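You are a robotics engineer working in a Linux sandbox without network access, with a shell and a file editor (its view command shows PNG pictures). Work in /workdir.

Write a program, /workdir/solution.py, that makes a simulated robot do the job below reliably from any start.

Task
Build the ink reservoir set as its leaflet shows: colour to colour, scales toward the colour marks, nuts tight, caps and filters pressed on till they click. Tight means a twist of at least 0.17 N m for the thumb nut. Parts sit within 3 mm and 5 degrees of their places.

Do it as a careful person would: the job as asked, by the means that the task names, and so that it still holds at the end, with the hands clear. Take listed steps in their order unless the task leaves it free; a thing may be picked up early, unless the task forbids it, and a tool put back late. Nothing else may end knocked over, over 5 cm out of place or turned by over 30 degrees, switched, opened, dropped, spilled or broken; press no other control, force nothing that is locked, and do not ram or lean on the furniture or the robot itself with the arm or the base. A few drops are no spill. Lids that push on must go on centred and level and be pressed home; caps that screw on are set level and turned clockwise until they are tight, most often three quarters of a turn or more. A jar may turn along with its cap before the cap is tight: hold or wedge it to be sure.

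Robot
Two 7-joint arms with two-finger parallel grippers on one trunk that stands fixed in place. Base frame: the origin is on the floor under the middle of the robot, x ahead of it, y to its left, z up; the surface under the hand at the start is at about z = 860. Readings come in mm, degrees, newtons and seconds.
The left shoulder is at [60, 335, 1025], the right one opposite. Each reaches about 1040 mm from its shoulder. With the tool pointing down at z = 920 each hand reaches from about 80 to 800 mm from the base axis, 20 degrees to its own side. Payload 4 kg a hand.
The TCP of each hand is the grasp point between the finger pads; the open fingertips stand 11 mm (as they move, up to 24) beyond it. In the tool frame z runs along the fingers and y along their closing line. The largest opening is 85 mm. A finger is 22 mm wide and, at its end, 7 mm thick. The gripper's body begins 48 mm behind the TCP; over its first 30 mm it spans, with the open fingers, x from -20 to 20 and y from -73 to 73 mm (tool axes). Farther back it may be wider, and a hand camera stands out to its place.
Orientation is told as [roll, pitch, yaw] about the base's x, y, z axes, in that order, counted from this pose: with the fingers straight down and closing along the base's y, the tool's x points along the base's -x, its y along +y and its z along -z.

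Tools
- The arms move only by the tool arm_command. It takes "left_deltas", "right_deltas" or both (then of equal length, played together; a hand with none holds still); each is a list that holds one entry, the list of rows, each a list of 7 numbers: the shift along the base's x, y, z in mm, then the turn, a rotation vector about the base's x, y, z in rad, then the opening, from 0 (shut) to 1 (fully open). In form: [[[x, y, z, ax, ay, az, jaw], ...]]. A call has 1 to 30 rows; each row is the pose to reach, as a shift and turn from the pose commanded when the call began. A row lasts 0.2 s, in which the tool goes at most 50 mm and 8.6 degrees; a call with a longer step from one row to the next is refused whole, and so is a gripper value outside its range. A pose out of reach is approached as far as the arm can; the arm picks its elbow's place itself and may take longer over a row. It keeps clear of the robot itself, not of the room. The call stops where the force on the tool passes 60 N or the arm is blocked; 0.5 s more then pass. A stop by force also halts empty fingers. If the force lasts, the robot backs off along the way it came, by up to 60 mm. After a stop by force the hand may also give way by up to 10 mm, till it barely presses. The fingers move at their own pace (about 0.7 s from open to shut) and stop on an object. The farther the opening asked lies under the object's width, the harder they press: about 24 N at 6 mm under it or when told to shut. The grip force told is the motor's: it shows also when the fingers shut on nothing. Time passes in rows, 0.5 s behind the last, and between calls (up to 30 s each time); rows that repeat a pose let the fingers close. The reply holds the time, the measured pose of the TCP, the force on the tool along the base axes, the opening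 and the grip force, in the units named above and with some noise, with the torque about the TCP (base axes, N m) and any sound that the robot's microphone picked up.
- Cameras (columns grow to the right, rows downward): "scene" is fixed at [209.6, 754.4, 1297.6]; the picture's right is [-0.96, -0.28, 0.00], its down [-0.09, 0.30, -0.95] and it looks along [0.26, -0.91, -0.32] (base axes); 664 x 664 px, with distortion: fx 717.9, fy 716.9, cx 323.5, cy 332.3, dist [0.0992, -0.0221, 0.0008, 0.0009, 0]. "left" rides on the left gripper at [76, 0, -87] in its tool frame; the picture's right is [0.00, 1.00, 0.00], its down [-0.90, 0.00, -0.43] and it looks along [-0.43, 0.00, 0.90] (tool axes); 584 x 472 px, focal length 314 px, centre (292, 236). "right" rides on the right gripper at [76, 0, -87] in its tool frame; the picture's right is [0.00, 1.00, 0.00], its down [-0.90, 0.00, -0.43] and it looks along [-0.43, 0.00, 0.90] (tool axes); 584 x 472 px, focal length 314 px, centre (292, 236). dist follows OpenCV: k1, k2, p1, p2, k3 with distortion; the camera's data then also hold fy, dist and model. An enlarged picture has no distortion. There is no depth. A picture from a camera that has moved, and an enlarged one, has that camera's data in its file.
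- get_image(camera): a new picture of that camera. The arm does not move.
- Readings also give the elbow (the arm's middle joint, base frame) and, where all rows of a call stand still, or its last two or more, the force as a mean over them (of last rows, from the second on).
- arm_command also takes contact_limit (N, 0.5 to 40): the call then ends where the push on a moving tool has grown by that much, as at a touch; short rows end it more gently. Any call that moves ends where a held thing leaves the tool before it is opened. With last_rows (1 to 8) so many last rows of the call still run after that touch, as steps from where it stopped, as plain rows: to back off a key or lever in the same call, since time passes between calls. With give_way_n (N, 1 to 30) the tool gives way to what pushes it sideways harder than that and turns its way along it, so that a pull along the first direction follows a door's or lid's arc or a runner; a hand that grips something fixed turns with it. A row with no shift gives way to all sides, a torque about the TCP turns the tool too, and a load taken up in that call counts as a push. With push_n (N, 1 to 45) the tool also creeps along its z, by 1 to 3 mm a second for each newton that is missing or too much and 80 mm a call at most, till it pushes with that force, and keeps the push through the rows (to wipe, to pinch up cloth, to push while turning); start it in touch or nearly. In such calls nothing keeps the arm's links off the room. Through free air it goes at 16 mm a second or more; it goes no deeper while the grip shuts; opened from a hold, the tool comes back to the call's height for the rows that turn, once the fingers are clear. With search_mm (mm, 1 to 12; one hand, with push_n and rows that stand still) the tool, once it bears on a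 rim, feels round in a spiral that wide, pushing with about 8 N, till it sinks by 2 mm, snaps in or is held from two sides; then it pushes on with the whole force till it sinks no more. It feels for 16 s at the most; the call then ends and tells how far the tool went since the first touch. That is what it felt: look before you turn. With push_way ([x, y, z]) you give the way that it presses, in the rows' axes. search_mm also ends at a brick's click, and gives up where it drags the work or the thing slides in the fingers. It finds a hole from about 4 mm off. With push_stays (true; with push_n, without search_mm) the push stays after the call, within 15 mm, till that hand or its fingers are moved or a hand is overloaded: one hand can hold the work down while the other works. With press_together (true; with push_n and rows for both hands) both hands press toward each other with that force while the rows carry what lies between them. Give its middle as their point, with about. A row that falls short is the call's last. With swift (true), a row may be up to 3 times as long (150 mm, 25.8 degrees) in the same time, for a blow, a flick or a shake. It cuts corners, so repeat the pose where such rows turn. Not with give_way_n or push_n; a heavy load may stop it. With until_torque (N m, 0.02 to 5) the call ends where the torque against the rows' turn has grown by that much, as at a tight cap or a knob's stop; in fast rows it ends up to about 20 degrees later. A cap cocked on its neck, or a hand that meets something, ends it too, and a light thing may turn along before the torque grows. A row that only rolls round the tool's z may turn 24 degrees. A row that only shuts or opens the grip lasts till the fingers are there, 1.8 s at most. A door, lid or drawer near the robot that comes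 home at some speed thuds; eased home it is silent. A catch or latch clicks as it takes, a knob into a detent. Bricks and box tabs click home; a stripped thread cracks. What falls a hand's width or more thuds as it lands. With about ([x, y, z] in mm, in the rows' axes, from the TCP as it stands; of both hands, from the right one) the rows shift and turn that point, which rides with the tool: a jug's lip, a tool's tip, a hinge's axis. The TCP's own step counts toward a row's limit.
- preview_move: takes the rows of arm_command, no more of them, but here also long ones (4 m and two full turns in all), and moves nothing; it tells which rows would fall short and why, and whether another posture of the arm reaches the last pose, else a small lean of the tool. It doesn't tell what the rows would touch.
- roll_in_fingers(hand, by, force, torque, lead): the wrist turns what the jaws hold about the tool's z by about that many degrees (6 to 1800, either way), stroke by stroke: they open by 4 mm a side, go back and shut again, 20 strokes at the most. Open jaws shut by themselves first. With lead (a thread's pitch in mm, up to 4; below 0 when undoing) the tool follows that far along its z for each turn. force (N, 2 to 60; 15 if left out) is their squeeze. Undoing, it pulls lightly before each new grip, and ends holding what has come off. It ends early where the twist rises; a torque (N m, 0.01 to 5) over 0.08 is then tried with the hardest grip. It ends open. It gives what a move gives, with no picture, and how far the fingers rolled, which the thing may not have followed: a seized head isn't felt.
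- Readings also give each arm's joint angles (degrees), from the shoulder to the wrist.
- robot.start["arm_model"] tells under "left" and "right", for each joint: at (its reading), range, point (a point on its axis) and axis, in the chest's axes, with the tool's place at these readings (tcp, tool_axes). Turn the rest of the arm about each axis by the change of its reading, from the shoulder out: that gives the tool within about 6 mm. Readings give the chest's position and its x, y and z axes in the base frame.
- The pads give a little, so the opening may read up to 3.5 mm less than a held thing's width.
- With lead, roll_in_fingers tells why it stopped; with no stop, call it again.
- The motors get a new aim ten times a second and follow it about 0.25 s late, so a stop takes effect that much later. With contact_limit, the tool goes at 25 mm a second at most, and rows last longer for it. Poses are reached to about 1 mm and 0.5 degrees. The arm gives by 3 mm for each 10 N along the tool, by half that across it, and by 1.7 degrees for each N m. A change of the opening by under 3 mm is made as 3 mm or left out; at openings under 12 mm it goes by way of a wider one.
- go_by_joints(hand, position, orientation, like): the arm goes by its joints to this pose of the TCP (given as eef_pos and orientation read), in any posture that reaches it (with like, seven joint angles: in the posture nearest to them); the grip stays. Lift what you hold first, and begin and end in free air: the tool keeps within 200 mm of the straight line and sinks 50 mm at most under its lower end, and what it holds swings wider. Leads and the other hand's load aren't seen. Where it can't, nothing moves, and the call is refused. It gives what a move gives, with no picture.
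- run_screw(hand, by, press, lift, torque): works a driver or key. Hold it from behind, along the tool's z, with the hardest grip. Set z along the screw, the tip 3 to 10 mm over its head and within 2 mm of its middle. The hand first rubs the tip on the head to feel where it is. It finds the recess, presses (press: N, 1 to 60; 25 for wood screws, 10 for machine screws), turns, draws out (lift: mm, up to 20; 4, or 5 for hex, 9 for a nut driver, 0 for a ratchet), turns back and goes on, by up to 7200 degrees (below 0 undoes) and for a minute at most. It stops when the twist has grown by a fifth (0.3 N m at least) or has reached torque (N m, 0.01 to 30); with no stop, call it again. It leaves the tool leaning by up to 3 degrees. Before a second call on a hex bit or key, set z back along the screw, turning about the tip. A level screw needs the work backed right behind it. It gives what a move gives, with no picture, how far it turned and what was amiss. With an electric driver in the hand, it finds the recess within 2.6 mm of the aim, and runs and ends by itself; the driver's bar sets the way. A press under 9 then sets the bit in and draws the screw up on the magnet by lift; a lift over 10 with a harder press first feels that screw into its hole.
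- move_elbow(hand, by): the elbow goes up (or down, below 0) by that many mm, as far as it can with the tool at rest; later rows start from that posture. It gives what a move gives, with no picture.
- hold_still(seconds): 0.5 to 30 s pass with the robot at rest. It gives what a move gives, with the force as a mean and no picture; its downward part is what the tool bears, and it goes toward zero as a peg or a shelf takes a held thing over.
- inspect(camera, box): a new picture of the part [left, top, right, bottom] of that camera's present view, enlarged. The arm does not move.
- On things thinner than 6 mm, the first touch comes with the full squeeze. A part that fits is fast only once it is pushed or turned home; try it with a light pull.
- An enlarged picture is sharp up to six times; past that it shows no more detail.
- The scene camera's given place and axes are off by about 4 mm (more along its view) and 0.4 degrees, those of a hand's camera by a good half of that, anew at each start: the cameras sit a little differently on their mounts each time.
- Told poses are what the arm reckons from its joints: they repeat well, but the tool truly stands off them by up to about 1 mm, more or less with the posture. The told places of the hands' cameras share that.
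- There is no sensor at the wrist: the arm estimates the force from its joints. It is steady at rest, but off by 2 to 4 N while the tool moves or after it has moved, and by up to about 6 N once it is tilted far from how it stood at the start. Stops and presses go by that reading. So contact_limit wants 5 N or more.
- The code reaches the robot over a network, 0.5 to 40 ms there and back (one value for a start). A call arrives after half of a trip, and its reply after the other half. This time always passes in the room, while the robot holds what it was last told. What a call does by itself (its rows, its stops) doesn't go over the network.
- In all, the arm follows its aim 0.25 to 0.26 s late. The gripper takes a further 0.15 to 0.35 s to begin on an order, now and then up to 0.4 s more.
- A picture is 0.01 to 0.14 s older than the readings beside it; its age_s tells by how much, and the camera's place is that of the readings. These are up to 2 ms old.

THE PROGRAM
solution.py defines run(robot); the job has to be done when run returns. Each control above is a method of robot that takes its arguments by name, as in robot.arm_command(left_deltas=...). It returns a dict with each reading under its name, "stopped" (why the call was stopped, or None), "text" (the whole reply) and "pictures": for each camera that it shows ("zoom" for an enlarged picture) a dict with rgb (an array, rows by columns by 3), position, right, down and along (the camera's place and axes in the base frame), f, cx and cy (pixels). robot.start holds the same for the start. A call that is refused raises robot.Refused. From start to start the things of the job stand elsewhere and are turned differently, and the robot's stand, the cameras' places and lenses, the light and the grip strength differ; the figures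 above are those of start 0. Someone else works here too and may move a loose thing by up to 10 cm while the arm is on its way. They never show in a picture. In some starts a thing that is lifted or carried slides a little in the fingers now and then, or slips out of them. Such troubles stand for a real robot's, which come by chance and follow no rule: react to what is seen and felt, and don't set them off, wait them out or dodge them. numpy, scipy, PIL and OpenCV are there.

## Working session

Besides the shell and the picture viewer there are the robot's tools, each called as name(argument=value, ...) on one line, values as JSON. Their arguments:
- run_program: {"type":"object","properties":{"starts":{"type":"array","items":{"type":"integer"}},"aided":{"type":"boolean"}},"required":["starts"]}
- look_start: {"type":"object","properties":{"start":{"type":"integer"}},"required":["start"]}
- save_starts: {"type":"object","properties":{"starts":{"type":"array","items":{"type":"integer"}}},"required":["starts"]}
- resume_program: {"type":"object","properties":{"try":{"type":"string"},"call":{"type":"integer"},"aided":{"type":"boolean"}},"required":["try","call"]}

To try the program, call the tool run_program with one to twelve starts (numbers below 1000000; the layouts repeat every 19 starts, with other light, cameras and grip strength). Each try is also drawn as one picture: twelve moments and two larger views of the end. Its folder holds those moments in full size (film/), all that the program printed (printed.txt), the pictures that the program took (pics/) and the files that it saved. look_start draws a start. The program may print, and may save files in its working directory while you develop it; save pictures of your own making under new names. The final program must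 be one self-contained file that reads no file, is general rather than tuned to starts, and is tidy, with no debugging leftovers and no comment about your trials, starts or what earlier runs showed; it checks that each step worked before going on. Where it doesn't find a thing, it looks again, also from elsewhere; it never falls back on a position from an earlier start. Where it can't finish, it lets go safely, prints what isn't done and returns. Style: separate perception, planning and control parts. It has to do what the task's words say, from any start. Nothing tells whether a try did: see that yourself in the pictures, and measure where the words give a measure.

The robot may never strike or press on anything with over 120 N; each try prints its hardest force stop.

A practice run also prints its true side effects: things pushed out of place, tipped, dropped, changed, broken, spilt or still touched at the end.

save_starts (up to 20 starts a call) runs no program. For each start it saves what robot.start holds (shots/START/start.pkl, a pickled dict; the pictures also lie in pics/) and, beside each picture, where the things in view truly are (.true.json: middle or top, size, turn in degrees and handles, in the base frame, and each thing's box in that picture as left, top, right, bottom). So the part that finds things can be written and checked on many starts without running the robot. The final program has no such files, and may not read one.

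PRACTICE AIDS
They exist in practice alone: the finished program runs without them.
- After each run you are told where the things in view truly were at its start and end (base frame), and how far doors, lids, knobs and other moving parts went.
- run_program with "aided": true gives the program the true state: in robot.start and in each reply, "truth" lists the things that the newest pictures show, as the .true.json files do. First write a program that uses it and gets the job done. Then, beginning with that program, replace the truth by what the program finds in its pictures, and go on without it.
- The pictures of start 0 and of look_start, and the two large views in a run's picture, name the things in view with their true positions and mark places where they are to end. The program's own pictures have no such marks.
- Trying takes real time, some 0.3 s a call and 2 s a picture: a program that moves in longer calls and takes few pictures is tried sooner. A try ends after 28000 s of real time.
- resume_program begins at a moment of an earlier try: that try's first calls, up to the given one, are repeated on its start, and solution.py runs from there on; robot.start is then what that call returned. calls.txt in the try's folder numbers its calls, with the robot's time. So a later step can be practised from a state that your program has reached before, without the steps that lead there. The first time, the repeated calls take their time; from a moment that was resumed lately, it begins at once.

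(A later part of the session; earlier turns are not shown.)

```bash
cd /workdir; cat src/40_planning.py
```

```text
# ======================================================================================
# Planning: reach, clearance, routes and grips
# ======================================================================================

SIDES = {"left": 1, "right": -1}
DOWN = np.diag([-1.0, 1, -1, 1])
UPPER_ARM, FOREARM, WRIST_TO_TOOL = 421.0, 314.0, 310.0
FAR = 60.0


def tool_pose(place, yaw, tilt=0.0, roll=0.0):
    """Fingers down, turned by `yaw`; a positive tilt leans them toward the camera's side."""
    return frame(place, yaw, roll, tilt) @ DOWN


Posture = namedtuple("Posture", "spare yaw")


def posture(side, pose):
    """How much reach the arm has to spare at this pose, and the tool's yaw as the wrist winds it."""
    sign, along = SIDES[side], pose[:3, 2]
    wrist = pose[:3, 3] - WRIST_TO_TOOL * along
    stretch = wrist - [60, 335 * sign, 1025]
    length = np.linalg.norm(stretch)
    way = stretch / length
    ahead = min((length ** 2 + UPPER_ARM ** 2 - FOREARM ** 2) / (2 * length), UPPER_ARM)
    elbow = ahead * way + np.sqrt(UPPER_ARM ** 2 - ahead ** 2) * unit(UP - way * way[2])
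    forearm = stretch - elbow
    bend = angle_between(forearm, along)
    hinge = np.cross(forearm, along)
    wound = np.degrees(np.arctan2(-hinge @ pose[:3, 0], hinge @ pose[:3, 1])) % 360
    spare = min(727 - length, length - 280, wrist[0] - 200, elbow[:2] @ unit(stretch[:2]) - 25,
                2 * min(bend - 14, 112 - bend, wound - 12, 348 - wound))
    expected = heading(stretch) + wound - (0 if sign > 0 else 360)
    return Posture(spare, expected + wrapped(heading(pose[:3, 1]) - 90 - expected))


def coordinates(side, pose):
    """A pose as place, yaw, tilt and roll, in which straight lines are routes that the wrist can follow."""
    _, roll, tilt = Rotation.from_matrix((pose @ DOWN)[:3, :3]).as_euler("ZXY", degrees=True)
    return np.array([*pose[:3, 3], posture(side, pose).yaw, tilt, roll])


def pose_at(point):
    return tool_pose(point[:3], *point[3:])


Cloud = namedtuple("Cloud", "points centre radius padding")


def cloud(shape, spacing, padding=0.0):
    points = np.unique(shape.skin(spacing, ends=True)[0].round(2), axis=0)
    centre = (points.min(0) + points.max(0)) / 2
    return Cloud(points, centre, np.linalg.norm(points - centre, axis=1).max(), padding)


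@lru_cache(None)
def hand_clouds(opening):
    fingers = finger_shape(opening)
    return (cloud(fingers[[0, 1]], 3.5), cloud(fingers[[4, 5]], 3.5), cloud(fingers[[2, 3, 6, 7]], 8, 2),
            cloud(wrist_shape()[[0, 1, 3, 4, 5, 6]], 12, 5), cloud(wrist_shape()[[2]], 25, 12))


def clearance(clouds, pose, obstacles, enough=FAR):
    least = enough
    for points, centre, radius, padding in clouds:
        close = obstacles.near(moved(pose, centre), radius + padding + least)
        if len(close.half):
            least = min(least, close.distance(moved(pose, points)).min() - padding)
    return least


class Router:
    """Finds ways for one hand, with what it holds, from a start. Both ends are left and reached vertically."""

    def __init__(self, side, start, clouds, scenery):
        self.side, self.clouds, self.scenery = side, clouds, scenery
        self.start = coordinates(side, start)
        self.least_spare = min(posture(side, start).spare, 0) - 4

    def _free(self, start, end, obstacles, margin):
        way = end - start
        turn = np.abs(way[3:]).sum()
        for share in np.linspace(0.05, 1, int(np.linalg.norm(way[:3]) / 40 + turn / 10) + 2):
            if posture(self.side, pose_at(start + way * share)).spare < self.least_spare:
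                return False
        sweep = np.linalg.norm(way[:3]) + 130 * np.radians(turn) + 1e-6
        share = 0.0
        while True:
            room = clearance(self.clouds, pose_at(start + way * min(share, 1)), obstacles)
            if room < margin or share >= 1:
                return room >= margin
            share += max(room - margin, 4) / sweep

    def _exits(self, point, obstacles, margin):
        """Points straight above this one from which the hand may travel."""
        found = []
        for lift in range(0, 200, 8):
            above = point + np.r_[0, 0, lift, 0, 0, 0]
            pose = pose_at(above)
            if lift and posture(self.side, pose).spare < self.least_spare:
                break
            if clearance(self.clouds, pose, obstacles) >= margin + 1 and (not found or above[2] - found[-1][2] > 30):
                found.append(above)
        return found[:4]

    def _detours(self, start, end):
        yield []
        inward = np.r_[unit(np.array([60, 335 * SIDES[self.side]]) - (start + end)[:2] / 2), 0, 0, 0, 0]
        forward = np.r_[-1.0, 0, 0, 0, 0, 0]
        for way, distance, lift in product((inward, forward), (70, 140, 220), (0, 60, 120)):
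            offset = way * distance + np.r_[0, 0, lift, 0, 0, 0]
            yield [(start + end) / 2 + offset]
            yield [start + offset, end + offset]

    def route(self, goal, stay_high=False):
        """The waypoints to the goal, or None."""
        start, goal = self.start, coordinates(self.side, goal)
        levels = [(self.scenery.blanket, 12)] if stay_high else []
        for blanket, margin in levels + [(self.scenery.low_blanket, 14), (self.scenery.low_blanket, 6)]:
            obstacles = self.scenery.things + self.scenery.ground + blanket
            ends = product(self._exits(start, obstacles, margin), self._exits(goal, obstacles, margin))
            paths = [[first, *detour, last] for first, last in ends for detour in self._detours(first, last)]
            paths.sort(key=lambda path: 30 * len(path) + np.linalg.norm(
                np.diff([start, *path, goal], axis=0)[:, :3], axis=1).sum())
            known = {}
            for path in paths:
                for a, b in zip(path, path[1:]):
                    key = a.tobytes() + b.tobytes()
                    if key not in known:
                        known[key] = self._free(a, b, obstacles, margin)
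                    if not known[key]:
                        break
                else:
                    legs = zip([start, *path], [*path, goal])
                    return [end for begin, end in legs if np.abs(end - begin).max() > 0.5] or [goal]
        return None


def viewpoints(side, point, scenery, yaws=None, distance=260.0, avoid=()):
    """Tool poses from which the hand's camera sees the point, best first; `avoid` lists eyes used before."""
    obstacles = scenery.things + scenery.blanket
    yaws = SIDES[side] * np.arange(-15, 300, 30) if yaws is None else yaws
    options = []
    for yaw, tilt, (right, down), farther in product(
            yaws, (-20, -10, 0, 12, 25, 38), ((0, -0.25), (-0.4, -0.25), (0.4, -0.25), (0, -0.5), (0, 0.05)), (0, 50)):
        pose = tool_pose((0, 0, 0), yaw, tilt)
        camera = pose @ CAMERA_MOUNT
        ray = camera[:3, :3] @ unit(np.array([right, down, 1]))
        eye = point - ray * (distance + farther)
        pose = shifted(pose, eye - camera[:3, 3])
        if posture(side, pose).spare > 15:
            repeated = sum(max(45 - angle_between(eye - point, used - point), 0) for used in avoid)
            cost = abs(angle_between(-ray, UP) - 20) + 25 * np.hypot(right, down + 0.25) + farther / 6 + repeated
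            options.append((cost + 0.1 * abs(tilt), pose, eye))
    for _, pose, eye in sorted(options, key=lambda option: option[0]):
        if (clearance(hand_clouds(85), pose, obstacles, 15) >= 14
                and not scenery.things.hides((point + 22 * unit(eye - point))[None], eye)[0]):
            yield pose


Grip = namedtuple("Grip", "side held width")
Transfer = namedtuple("Transfer", "cost grip pick place")


def openings(width):
    """How wide the fingers come to a part of this width, and how wide they leave it."""
    return int(width + (11 if width > 30 else 9)), int(width + 8)


def hover_height(kind):
    return kind.entry + 9


def stance_cost(side, pose, widths, rise, scenery, slack=0.0):
    """What it costs to stand at this pose with these openings and to rise from it; None if it can't be."""
    spare = min(posture(side, shifted(pose, UP * lift)).spare for lift in (0, rise))
    if spare < 3 - 3 * slack:
        return None
    narrow, wide = hand_clouds(int(min(widths))), hand_clouds(int(max(widths)))
    if clearance(narrow, pose, scenery.ground, 3) < 1.7 - slack:
        return None
    room = 7.0
    for clouds, lift in [(wide, 0), (narrow, 0)] + [(wide, lift) for lift in np.arange(8, rise + 8, 8)]:
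        room = clearance(clouds, shifted(pose, UP * lift), scenery.things, room)
        if room < 1.2 - slack:
            return None
    return 12 * (1 / room - 1 / 7) + 0.08 * max(25 - spare, 0)


def view_cost(pose, target, things):
    """A charge on poses from which the camera sees little of the surroundings of `target`."""
    eye = moved(pose, CAMERA_MOUNT[:3, 3])
    points = target + _circle(8, 0) * 8
    return 3 * things.hides(points + 3 * unit(eye - points), eye).mean()


def grip_styles(part):
    """The ways to take the part as (cost, tilt against its axis, shift along the pad, cover), best first."""
    kind, leaning = part.kind, lean(part.pose)
    if leaning < 40:
        tilts = {0: 0.2, 10: 0, 18: 1, -10: 1.2, 26: 2.5, -18: 2.8, 35: 5}
    else:
        costs = {135: 0, 125: 1, 145: 1, 180: 6} if leaning > 135 else {45: 0, 35: 1, 55: 1, 90: 6}
        tilts = {sign * tilt: cost for tilt, cost in costs.items() for sign in (-1, 1)}
    shifts = (0, -3, 3, -6, 6) if kind.round else (0,)
    return sorted((cost + 0.1 * shift ** 2 + 12 * (1 - cover / kind.covers[0]) ** 1.5, tilt, shift, cover)
                  for (tilt, cost), shift, cover in product(tilts.items(), shifts, kind.covers))


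def grip_spins(part):
    """The turns about the part's axis at which the fingers may close on it, with its width there."""
    kind = part.kind
    if not kind.round:
        return [(spin, width) for spin, width in zip((0, 90, 180, 270), kind.size[1::-1] * 2) if width < 70]
    if 40 <= lean(part.pose) <= 135:
        level = heading(part.pose[2, :3])
        return [(level, kind.size[0]), (level + 180, kind.size[0])]
    return [(spin - heading(part.pose[:3, 0]), kind.size[0]) for spin in range(0, 360, 15)]


def grip_frame(kind, spin, tilt, shift, cover, width):
    """The tool's pose in the part's frame."""
    crossing = kind.band[1] - cover if abs(tilt) < 90 else kind.band[0] + cover
    beyond = 0.28 * min(kind.size[:2]) if abs(tilt) == 90 else 0
    return tool_pose(UP * crossing, spin, tilt) @ frame((-shift, 0, beyond - fingertip(width)))


def best_place(part, grip, places, scenery, slack=0.0):
    """The cheapest (cost, tool pose) among the places for a part held so, or None."""
    rise, options = hover_height(part.kind), []
    for extra, pose in places(grip):
        cost = stance_cost(grip.side, pose, (grip.width, openings(grip.width)[1]), rise, scenery, slack)
        if cost is not None:
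            target = moved(pose @ grip.held, UP * part.kind.entry)
            options.append((cost + extra + view_cost(shifted(pose, UP * rise), target, scenery.things), pose))
    return min(options, key=lambda option: option[0], default=None)


def pick_rise(part, pick, width):
    """How far above its grip the hand stands when the fingertips are well over the part."""
    lowest = min(moved(pick, [x, 0, fingertip(width)])[2] for x in (-11, 11))
    top = np.concatenate(part.shape.at(part.pose).corners())[:, 2].max()
    return top + 10 - lowest


def pick_cost(part, side, pick, width, scenery, slack=0.0):
    if angle_between(pick[:3, 2], -UP) > 60 or abs(pick[2, 1]) > 0.4:
        return None
    rise = pick_rise(part, pick, width)
    cost = stance_cost(side, pick, (width, openings(width)[0]), rise, scenery, slack)
    if cost is None:
        return None
    top = moved(part.pose, UP * part.kind.size[2])
    return cost + view_cost(shifted(pick, UP * rise), top, scenery.things)


def transfers(part, places, scenery, preferred_side):
    """Ways to take the part and set it at one of the places, cheapest first.

    `places(grip)` gives (extra cost, tool pose) for a part held so.
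    """
    kind, waiting = part.kind, []
    for style_cost, tilt, shift, cover in grip_styles(part):
        waiting.sort(key=lambda transfer: transfer.cost)
        while waiting and waiting[0].cost <= style_cost + 1.5:
            yield waiting.pop(0)
        for side in SIDES:
            found, place = [], False
            for spin, width in grip_spins(part):
                taken = grip_frame(kind, spin, tilt, shift, cover, width)
                grip = Grip(side, inverse(frame(yaw=-spin * kind.round) @ taken), width)
                cost = pick_cost(part, side, part.pose @ taken, width, scenery)
                if cost is None:
                    continue
                if place is False or not kind.round:
                    place = best_place(part, grip, places, scenery)
                if place:
                    winding = abs(posture(side, part.pose @ taken).yaw - posture(side, place[1]).yaw)
                    cost += style_cost + place[0] + winding / 300 + 0.5 * (side != preferred_side)
                    found.append(Transfer(cost, grip, part.pose @ taken, place[1]))
                elif kind.round:
                    break
            waiting += sorted(found, key=lambda transfer: transfer.cost)[:3]
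    yield from sorted(waiting, key=lambda transfer: transfer.cost)


def displacement(kind, before, after):
    """The motion from one pose of a part to another, leaving out any turn of it that makes no difference."""
    if kind.round or kind.reversible:
        turns = np.arange(0, 360, 1 if kind.round else 180)
        local = before[:3, :3].T @ after[:3, :3]
        best = -np.degrees(np.arctan2(local[1, 0] - local[0, 1], local[0, 0] + local[1, 1]))
        after = after @ frame(yaw=turns[np.argmin(np.abs(wrapped(turns - best)))])
    return after @ inverse(before)


def difference(kind, before, after):
    """How far any point of a part lies from where it lay."""
    corners = moved(before, np.array(list(product((-0.5, 0.5), (-0.5, 0.5), (0, 1)))) * kind.size)
    return np.linalg.norm(moved(displacement(kind, before, after), corners) - corners, axis=1).max()


def seat_places(kind, seat):
    """The tool poses that put a held part on its seat."""
    spins = range(0, 360, 15) if kind.round else (0, 180) if kind.reversible else (0,)
    return lambda grip: [(0.0, seat @ frame(yaw=spin) @ inverse(grip.held)) for spin in spins]


def can_be_righted(pose):
    """Whether some arm could take a part that lies so at the slant needed to turn it up."""
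    way = heading(pose[:3, 2]) if lean(pose) < 135 else 90
    grips = [tool_pose(pose[:3, 3] + 40 * UP, way + back, tilt) for back, tilt in ((0, -45), (180, 45))]
    return any(posture(side, grip).spare > 15 for side in SIDES for grip in grips)


def resting_places(part, spots, scenery):
    """The tool poses that set a held part down at one of the spots, as near to upright as the grip allows."""
    def places(grip):
        closing = grip.held[1, :3]
        for quarters in (0, 1, -1, 2):
            turned = nudge(np.r_[0, 0, 0, 90 * quarters * np.round(closing)])
            if angle_between((turned @ inverse(grip.held))[:3, 2], -UP) < 62:
                break
        corners = np.concatenate(part.shape.at(turned).corners())
        foot = np.r_[corners[:, :2].mean(0), corners[:, 2].min()]
        for (rank, spot), spin in product(enumerate(spots), range(0, 360, 30)):
            resting = spot @ frame(yaw=spin) @ frame(-foot) @ turned
            pose = resting @ inverse(grip.held)
            gap = max(1.8 - clearance(hand_clouds(int(grip.width)), pose, scenery.ground, 2), 0)
            roomy = scenery.things.distance(moved(resting, part.shape.skin(10, ends=True)[0])).min() > 12
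            if gap < 12 and roomy and (not quarters or can_be_righted(resting)):
                unturned = abs(wrapped(spin)) / 45 if part.kind is BAR else 0
                yield 0.5 * rank + gap + unturned, shifted(pose, UP * gap)
    return places


def pressing_grips(kind):
    """Grips of no width, which put the shut fingertips on the middle of a part's top."""
    for side, tilt in product(SIDES, (0, 10, -10, 20, -20)):
        on_top = tool_pose(UP * kind.size[2], 0, tilt) @ frame((-11 * np.sign(tilt), 0, -fingertip(0)))
        yield abs(tilt) / 3, Grip(side, inverse(on_top), 0)


class Stroke(namedtuple("Stroke", "side held spin arc")):
    """A way to turn a nut: the grip, the turn that it starts at and the arc that it covers."""

    def start(self, nut):
        return frame(nut.pose[:3, 3], self.spin) @ inverse(self.held)


def screw_strokes(home, scenery, preferred_side):
    """The strokes for a nut that ends at this pose, best first."""
    width, options = NUT.size[0], []
    for side, (tilt, cost) in product(SIDES, {0: 0, 10: 2, -10: 2.5, 18: 4, -18: 4.5, 25: 7}.items()):
        held = inverse(grip_frame(NUT, 0, tilt, 0, 11 - 11 * np.tan(np.radians(abs(tilt))), width))
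        run = []
        for spin in range(-345, 360, 15):
            pose = frame(home[:3, 3], spin) @ inverse(held)
            arm = posture(side, pose)
            fits = (abs(arm.yaw - spin) < 90 and arm.spare > 10
                    and stance_cost(side, pose, (width, STROKE_OPENING), THREAD + 16, scenery) is not None)
            run = (run + [(spin, arm.spare)])[-12:] if fits else []
            if len(run) > 3:
                arc = run[-1][0] - run[0][0]
                cramped = 0.05 * max(40 - min(spare for _, spare in run), 0)
                options.append((cost + 300 / arc + cramped + 0.3 * (side != preferred_side), Stroke(side, held, spin, arc)))
    return [stroke for _, stroke in sorted(options, key=lambda option: option[0])]
```

```bash
cd /workdir; cat src/50_control.py src/60_bench.py
```

```text
# ======================================================================================
# Control: one arm with its fingers and its camera
# ======================================================================================

class Trouble(Exception):
    """A step did not go as planned."""


class Arm:
    def __init__(self, robot, side):
        self.robot, self.side = robot, side
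        self.opening = FULL_OPENING
        self.mount = np.eye(4)          # the camera's error on its mount
        self.bias = np.zeros(3)         # brings this arm's readings into line with the other's
        self.gains = np.ones(3, np.float32)
        self.clicks = 0
        self._read(robot.start)

    @property
    def eye(self):
        return moved(self.pose, CAMERA_MOUNT[:3, 3])

    def _read(self, reply):
        self.pose = frame(reply[f"{self.side}_eef_pos"] + self.bias)
        self.pose[:3, :3] = Rotation.from_euler("xyz", reply[f"{self.side}_orientation"], degrees=True).as_matrix()
        self.pose = self.pose @ DOWN
        self.width, self.grip_force = reply[f"{self.side}_grip_width"], reply[f"{self.side}_grip_force"]
        self.joints = reply[f"{self.side}_joint angles"]
        heard = [line for line in reply["text"].splitlines() if line.startswith("heard")]
        self.clicks += any("snap" in line or "click" in line for line in heard)

    def _command(self, steps, **options):
        """Runs rows of shifts and rotation vectors; returns why they were stopped, if they were."""
        rows = [[*map(float, step), self.opening / FULL_OPENING] for step in steps]
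        try:
            reply = self.robot.arm_command(**{f"{self.side}_deltas": [rows]}, **options)
        except self.robot.Refused as refusal:
            raise Trouble(f"the {self.side} arm refused a move: {refusal}") from refusal
        self._read(reply)
        return reply["stopped"]

    @staticmethod
    def _step(start, end):
        return np.r_[end[:3, 3] - start[:3, 3], Rotation.from_matrix(end[:3, :3] @ start[:3, :3].T).as_rotvec()]

    def error(self, goal):
        """Millimetres and degrees between the tool and this pose."""
        step = self._step(self.pose, goal)
        return np.linalg.norm(step[:3]), np.degrees(np.linalg.norm(step[3:]))

    def _move(self, steps):
        stopped = self._command(steps)
        if stopped:
            raise Trouble(f"the {self.side} arm was {stopped}")

    def follow(self, waypoints, pace=38.0):
        """Goes through the waypoints (as `coordinates` gives them), coming to rest at each."""
        for goal in waypoints:
            count = np.inf
            while count > 24:
                start = coordinates(self.side, self.pose)
                way = goal - start
                count = int(max(np.linalg.norm(way[:3]) / pace, np.abs(way[3:]).sum() / 7.5)) + 1
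                poses = [pose_at(start + way * i / count) for i in range(1, (count if count <= 24 else 18) + 1)]
                self._move([self._step(self.pose, pose) for pose in poses])
                if max(self.error(poses[-1])) > 5:
                    self.settle(poses[-1])

    def unwind(self, like):
        """Brings joints that have wound far round back toward these angles, with the tool where it is."""
        if np.abs(np.subtract(self.joints, like))[[0, 2, 4]].max() > 100:
            turn = Rotation.from_matrix((self.pose @ DOWN)[:3, :3]).as_euler("xyz", degrees=True)
            try:
                self._read(self.robot.go_by_joints(hand=self.side, position=list(self.pose[:3, 3] - self.bias),
                                                   orientation=list(turn), like=list(like)))
            except self.robot.Refused as refusal:
                print(f"The {self.side} arm stays as it is: {refusal}")

    def settle(self, goal, tolerance=0.45):
        """Closes in on a nearby pose in free air."""
        for _ in range(3):
            distance, angle = self.error(goal)
            if distance < tolerance and angle < 0.8 * tolerance:
                return
            count = int(max(distance / 15, angle / 5)) + 1
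            if count > 12:
                break
            step = self._step(self.pose, goal)
            self._move([step * min(i / count, 1) for i in range(1, count + 2)])
        if max(self.error(goal)) > 3:
            raise Trouble(f"the {self.side} arm does not reach its place")

    def rise(self, height):
        count = int(abs(height) / 12) + 1
        self._move([[0, 0, height * i / count, 0, 0, 0] for i in range(1, count + 1)])

    def lower(self, level, limit):
        """Goes straight down to this height or to a touch of `limit` newtons; returns the height left."""
        for attempt in range(4):
            before = self.pose[2, 3]
            count = int(np.clip((before - level) / 2.5, 2, 30))
            stopped = self._command([[0, 0, (level - before) * i / count, 0, 0, 0] for i in range(1, count + 1)],
                                    contact_limit=limit)
            if not stopped or self.pose[2, 3] < level + 2.5 or (attempt and before - self.pose[2, 3] < 1):
                break
        return self.pose[2, 3] - level

    def push(self, force, seconds=1.2, search=None):
        """Presses straight down, feeling round for the hole if `search` gives a width."""
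        options = {"search_mm": search} if search else {}
        self._command([np.zeros(6)] * int(seconds / 0.2), push_n=force, push_way=[0, 0, -1], **options)

    def twist(self, centre, angle, sink=0.0, torque=None):
        """Turns about the vertical through `centre` (clockwise below 0); returns the angle left if `torque` stops it."""
        count = int(abs(angle) / 8) + 1
        poses = [frame(centre - UP * sink * share, angle * share) @ frame(-centre) @ self.pose
                 for share in np.arange(1, count + 1) / count]
        steps = [self._step(self.pose, pose) for pose in poses]
        if torque is None:
            self._move(steps)
        elif self._command(steps, until_torque=torque):
            return np.sign(angle) * self.error(poses[-1])[1]
        return 0.0

    def wait(self):
        return self._command([np.zeros(6)])

    def set_fingers(self, opening):
        if opening != self.opening:
            self.opening = opening
            if self.wait():     # a stop halts the fingers
                self.wait()

    def picture(self, point=None, radius=None):
        """The camera's whole view, or an enlargement that spans `radius` millimetres round the point."""
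        if point is None:
            reply = self.robot.get_image(camera=self.side)
        else:
            whole = View(np.zeros((*CAMERA_SIZE[::-1], 0)), self.pose @ CAMERA_MOUNT @ self.mount,
                         CAMERA_FOCAL, CAMERA_SIZE / 2)
            half = CAMERA_SIZE / 2 * np.clip(radius * whole.scale(point) / (CAMERA_SIZE[1] / 2), 1 / 6, 1)
            middle = np.clip(whole.project(point), half, CAMERA_SIZE - half)
            reply = self.robot.inspect(camera=self.side, box=[int(round(v)) for v in (*middle - half, *middle + half)])
        return self.view(reply["pictures"][self.side if point is None else "zoom"])

    def view(self, picture):
        camera = frame(picture["position"] + self.bias)
        camera[:3, :3] = Rotation.from_matrix(np.transpose([picture[k] for k in ("right", "down", "along")])).as_matrix()
        image = cv2.GaussianBlur(picture["rgb"].astype(np.float32), (0, 0), 0.7) * self.gains
        fingers = finger_shape(int(round(max(self.width, 0)))).at(camera @ inverse(CAMERA_MOUNT))
        return View(image, camera @ self.mount, picture["f"], (picture["cx"] - 0.5, picture["cy"] - 0.5), fingers)

# ======================================================================================
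# Control: both arms at the bench, and looking about
# ======================================================================================

PARKED_JOINTS = {"left": [38, 18, 20, 84, -6, 80, 90], "right": [-38, 18, -20, 84, 6, 80, 90]}


class Bench:
    """Moves the arms safely and keeps the picture of the world up to date."""

    def __init__(self, robot):
        self.arms = {side: Arm(robot, side) for side in SIDES}
        self.arm = self.arms["right"]
        self.parked = set()
        self.last_seen = {}
        self.world = World(frame((600, 0, TABLE_HEIGHT - TABLE_TOP)))

    # ---- moving ----

    def route(self, side, start, goal, opening, part=None, held=None):
        """A way for the hand, empty or holding the part; None if there is none."""
        load = (cloud(part.shape.at(held), 6),) if part else ()
        router = Router(side, start, hand_clouds(int(max(opening, 0))) + load, self.world.scenery(without=[part]))
        return router.route(goal, stay_high=not part)

    def travel(self, arm, goal):
        route = self.route(arm.side, arm.pose, goal, arm.width)
        if route is None:
            raise Trouble(f"there is no way for the {arm.side} hand")
        arm.follow(route)

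    def park(self, side):
        if side not in self.parked:
            self.travel(self.arms[side], tool_pose((440, 520 * SIDES[side], 1080), 110 * SIDES[side]))
            self.arms[side].unwind(PARKED_JOINTS[side])
            self.parked.add(side)

    def use(self, side):
        """The arm of this side, with the other one out of its way."""
        self.park("left" if side == "right" else "right")
        self.parked.discard(side)
        self.arm = self.arms[side]
        return self.arm

    def sides_for(self, point):
        return sorted(SIDES, key=lambda side: -SIDES[side] * point[1] - 120 * (side == self.arm.side))

    def stand_to_see(self, point, sides=None, **wishes):
        """Brings a camera to where it sees the point; returns its arm, or None."""
        for side in sides or self.sides_for(point):
            arm = self.arms[side]
            for pose in islice(viewpoints(side, point, self.world.scenery(), **wishes), 4):
                route = self.route(side, arm.pose, pose, arm.width)
                if route is None:
                    continue
                try:
                    self.use(side).follow(route)
                except Trouble as trouble:
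                    print(f"Looking from elsewhere: {trouble}.")
                    continue
                arm.set_fingers(FULL_OPENING)
                arm.wait()
                return arm
        return None

    # ---- getting to know the carrier and the cameras ----

    def find_carrier(self):
        best = best_of(*(find_carrier(arm.picture()) for arm in self.arms.values()))
        for x, y in product((600, 500, 700), (0, -120, 120)):
            if best.score <= LIKELY and self.stand_to_see(np.array([x, y, TABLE_HEIGHT]), distance=330):
                best = best_of(best, find_carrier(self.arm.picture()))
        if best.score <= LIKELY:
            raise Trouble("the carrier is not to be found")
        self.world = World(best.pose)

    def calibrate(self, side):
        """Finds the camera's place on its mount and its colour cast; returns the carrier's pose as it sees it."""
        sign, carrier, fits = SIDES[side], self.world.carrier, []
        point = moved(carrier, (0, 25 * sign, 10))
        for yaw in (0, 90, 180, 265):
            if self.stand_to_see(point, [side], yaws=sign * (yaw + np.array([0, 15, -15, 30])), distance=235):
                fit = refit_carrier(self.arm.picture(point, 95), carrier)
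                fits += [fit] if fit.support > 0.3 else []
        if len(fits) < 2:
            raise Trouble(f"the {side} camera does not see the carrier well")
        self.arm.gains = grey_gains(fits)
        self.arm.mount, carrier = calibrate_mount(fits)
        return carrier

    def read_marks(self):
        """Notes which ink belongs in which bay."""
        votes, eyes, carrier = 0, [], self.world.carrier
        for side in self.sides_for(carrier[:3, 3]) * 2:
            yaws = SIDES[side] * np.array([0, 15, 30, 330])
            if self.stand_to_see(moved(carrier, (-60, 0, 0)), [side], yaws=yaws, avoid=eyes):
                eyes.append(self.arm.eye)
                votes = votes + read_marks(self.arm.picture(moved(carrier, (-30, 0, 8)), 90), carrier)
                bays, inks = linear_sum_assignment(-votes)
                if np.sort(votes[bays, inks])[1] > 0.4:
                    self.world.bays = {INKS[ink]: BAYS[bay] for bay, ink in zip(bays, inks)}
                    return
        raise Trouble("the colour marks cannot be read")

    def get_to_know(self):
        self.find_carrier()
        self.world = World(self.calibrate("left"))
        self.arms["right"].bias = (self.world.carrier - self.calibrate("right"))[:3, 3] * [1, 1, 0]
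        self.arm.wait()
        self.read_marks()
        self.survey(self.world.parts, laps=2, everywhere=True)

    # ---- keeping track of the parts ----

    def close_look(self, part):
        view = self.arm.picture(part.middle, 0.6 * max(part.kind.size) + 20)
        return look_at(view, part, part.middle, self.world)

    def check(self, part, strict=True):
        """Looks closely at a loose part. One that does not show is forgotten, if `strict` or if seen only once."""
        look = self.close_look(part)
        earlier = [old for old in part.looks if angle_between(old.view.eye - part.middle, look.view.eye - part.middle) > 12]
        for looks in ([[look, *earlier[:2]]] if earlier else []) + [[look]]:
            sighting = track(looks, part, self.world)
            if sighting.score > (SURE if len(looks) > 1 or not strict else LIKELY):
                part.pose, part.looks = sighting.pose, tuple(looks)
                return True
        if strict or len(part.looks) < 2:
            part.forget()
        return False

    def worth_a_look(self, part, view):
        """Whether this view would tell more of a loose part than those before."""
        distance = np.linalg.norm(view.eye - part.middle)
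        if distance > 380 or not view.contains(part.middle, 35) or not is_exposed(view, part, self.world):
            return False
        nearest = min((np.linalg.norm(look.view.eye - part.middle) for look in part.looks), default=1e3)
        angles = [angle_between(look.view.eye - part.middle, view.eye - part.middle) for look in part.looks]
        return distance < 0.6 * nearest or (len(angles) == 1 and angles[0] > 20)

    def look_around(self, threshold=SURE, margin=100, known=None):
        """From where the hand stands, notices loose parts that have moved and finds missing ones."""
        world, view = self.world, self.arm.picture()
        look = Look(view, view.on_level(view.centre, world.carrier[2, 3]), 0.1)
        for part in [part for part in world.loose() if part is not known]:
            absent = looks_absent(look, part, world)
            if absent or self.worth_a_look(part, view):
                self.check(part, strict=absent)
        for large, paints in product((True, False), PAINT_GROUPS):
            tried = []
            for point in unexplained(look, world, paints, large, margin):
                wanted = [part for part in world.missing() if part.kind is not BAR and (part.kind is RESERVOIR) == large
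                          and (part.paint in paints or (part.kind is FILTER and "white" in paints))]
                if not wanted or len(tried) > 5:
                    break
                if all(np.linalg.norm(point - other) > 20 for other in tried) and world.things().distance(point[None]) > -1:
                    tried.append(point)
                    self.identify(point, wanted, large, threshold)

    def identify(self, point, wanted, large, threshold):
        """Looks closely at a blob and notes the wanted part that it turns out to be."""
        view, found = self.arm.picture(point, 85 if large else 36), []
        distinct = {(part.kind, part.paint): part for part in wanted}.values()
        looks = {part: [look_at(view, part, point, self.world)] for part in distinct}
        for usual in (True, False):
            found += [(locate(looks[part], part, view.project(point), 30 if large else 13, self.world, usual), part)
                      for part in distinct]
            sighting, part = max(found, key=lambda entry: entry[0].rank)
            if sighting.score > (SURE if large else 0.7):
                break
        sighting = settled(looks[part], part, sighting, self.world)
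        if sighting.score > threshold:
            part.pose, part.looks = sighting.pose, tuple(looks[part])

    def find_bar(self, bar):
        world, eyes = self.world, []
        rests = moved(world.tray, (BAR_RESTS_X, 0, BAR_RESTS_TOP + 4))
        around = list(product((0, -50, 50, -100, 100, 150), (0, -50, 50, -100, 100)))
        for offsets, usual in (([(0, 0)], True), (around, True), (around, False)):
            if self.stand_to_see(rests, distance=280 if len(offsets) == 1 else 340, avoid=eyes):
                eyes.append(self.arm.eye)
                view = self.arm.picture(rests, 130) if len(offsets) == 1 else self.arm.picture()
                looks = [look_at(view, bar, rests, world)]
                best = best_of(*(locate(looks, bar, view.project(rests + [x, y, 0]), 32, world, usual) for x, y in offsets))
                if best.score > SURE:
                    bar.pose, bar.looks = settled(looks, bar, best, world).pose, tuple(looks)
                    return

    def survey(self, wanted, near=None, laps=4, everywhere=False):
        """Looks over the bench from one place after another until the wanted parts are found."""
        world = self.world
        for bar in world.of_kind(BAR):
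            if bar in wanted and bar.pose is None:
                self.find_bar(bar)
        points = [moved(world.tray, (x, y, 0)) for x, y in
                  ((-120, -200), (20, -200), (-140, 0), (20, 0), (-120, 190), (20, 190))]
        if near is not None:
            points = [near, near] + sorted(points, key=lambda point: np.linalg.norm(point - near))
        eyes = {point.tobytes(): [] for point in points}
        for lap, point in product(range(laps), points):
            if all(part.pose is not None or part.kind is BAR for part in wanted) and (lap or not everywhere):
                return
            if self.stand_to_see(point, avoid=eyes[point.tobytes()]):
                eyes[point.tobytes()].append(self.arm.eye)
                self.look_around(np.interp(lap, (0, 3), (SURE, LIKELY)), 20 if everywhere and not lap else 130)
```

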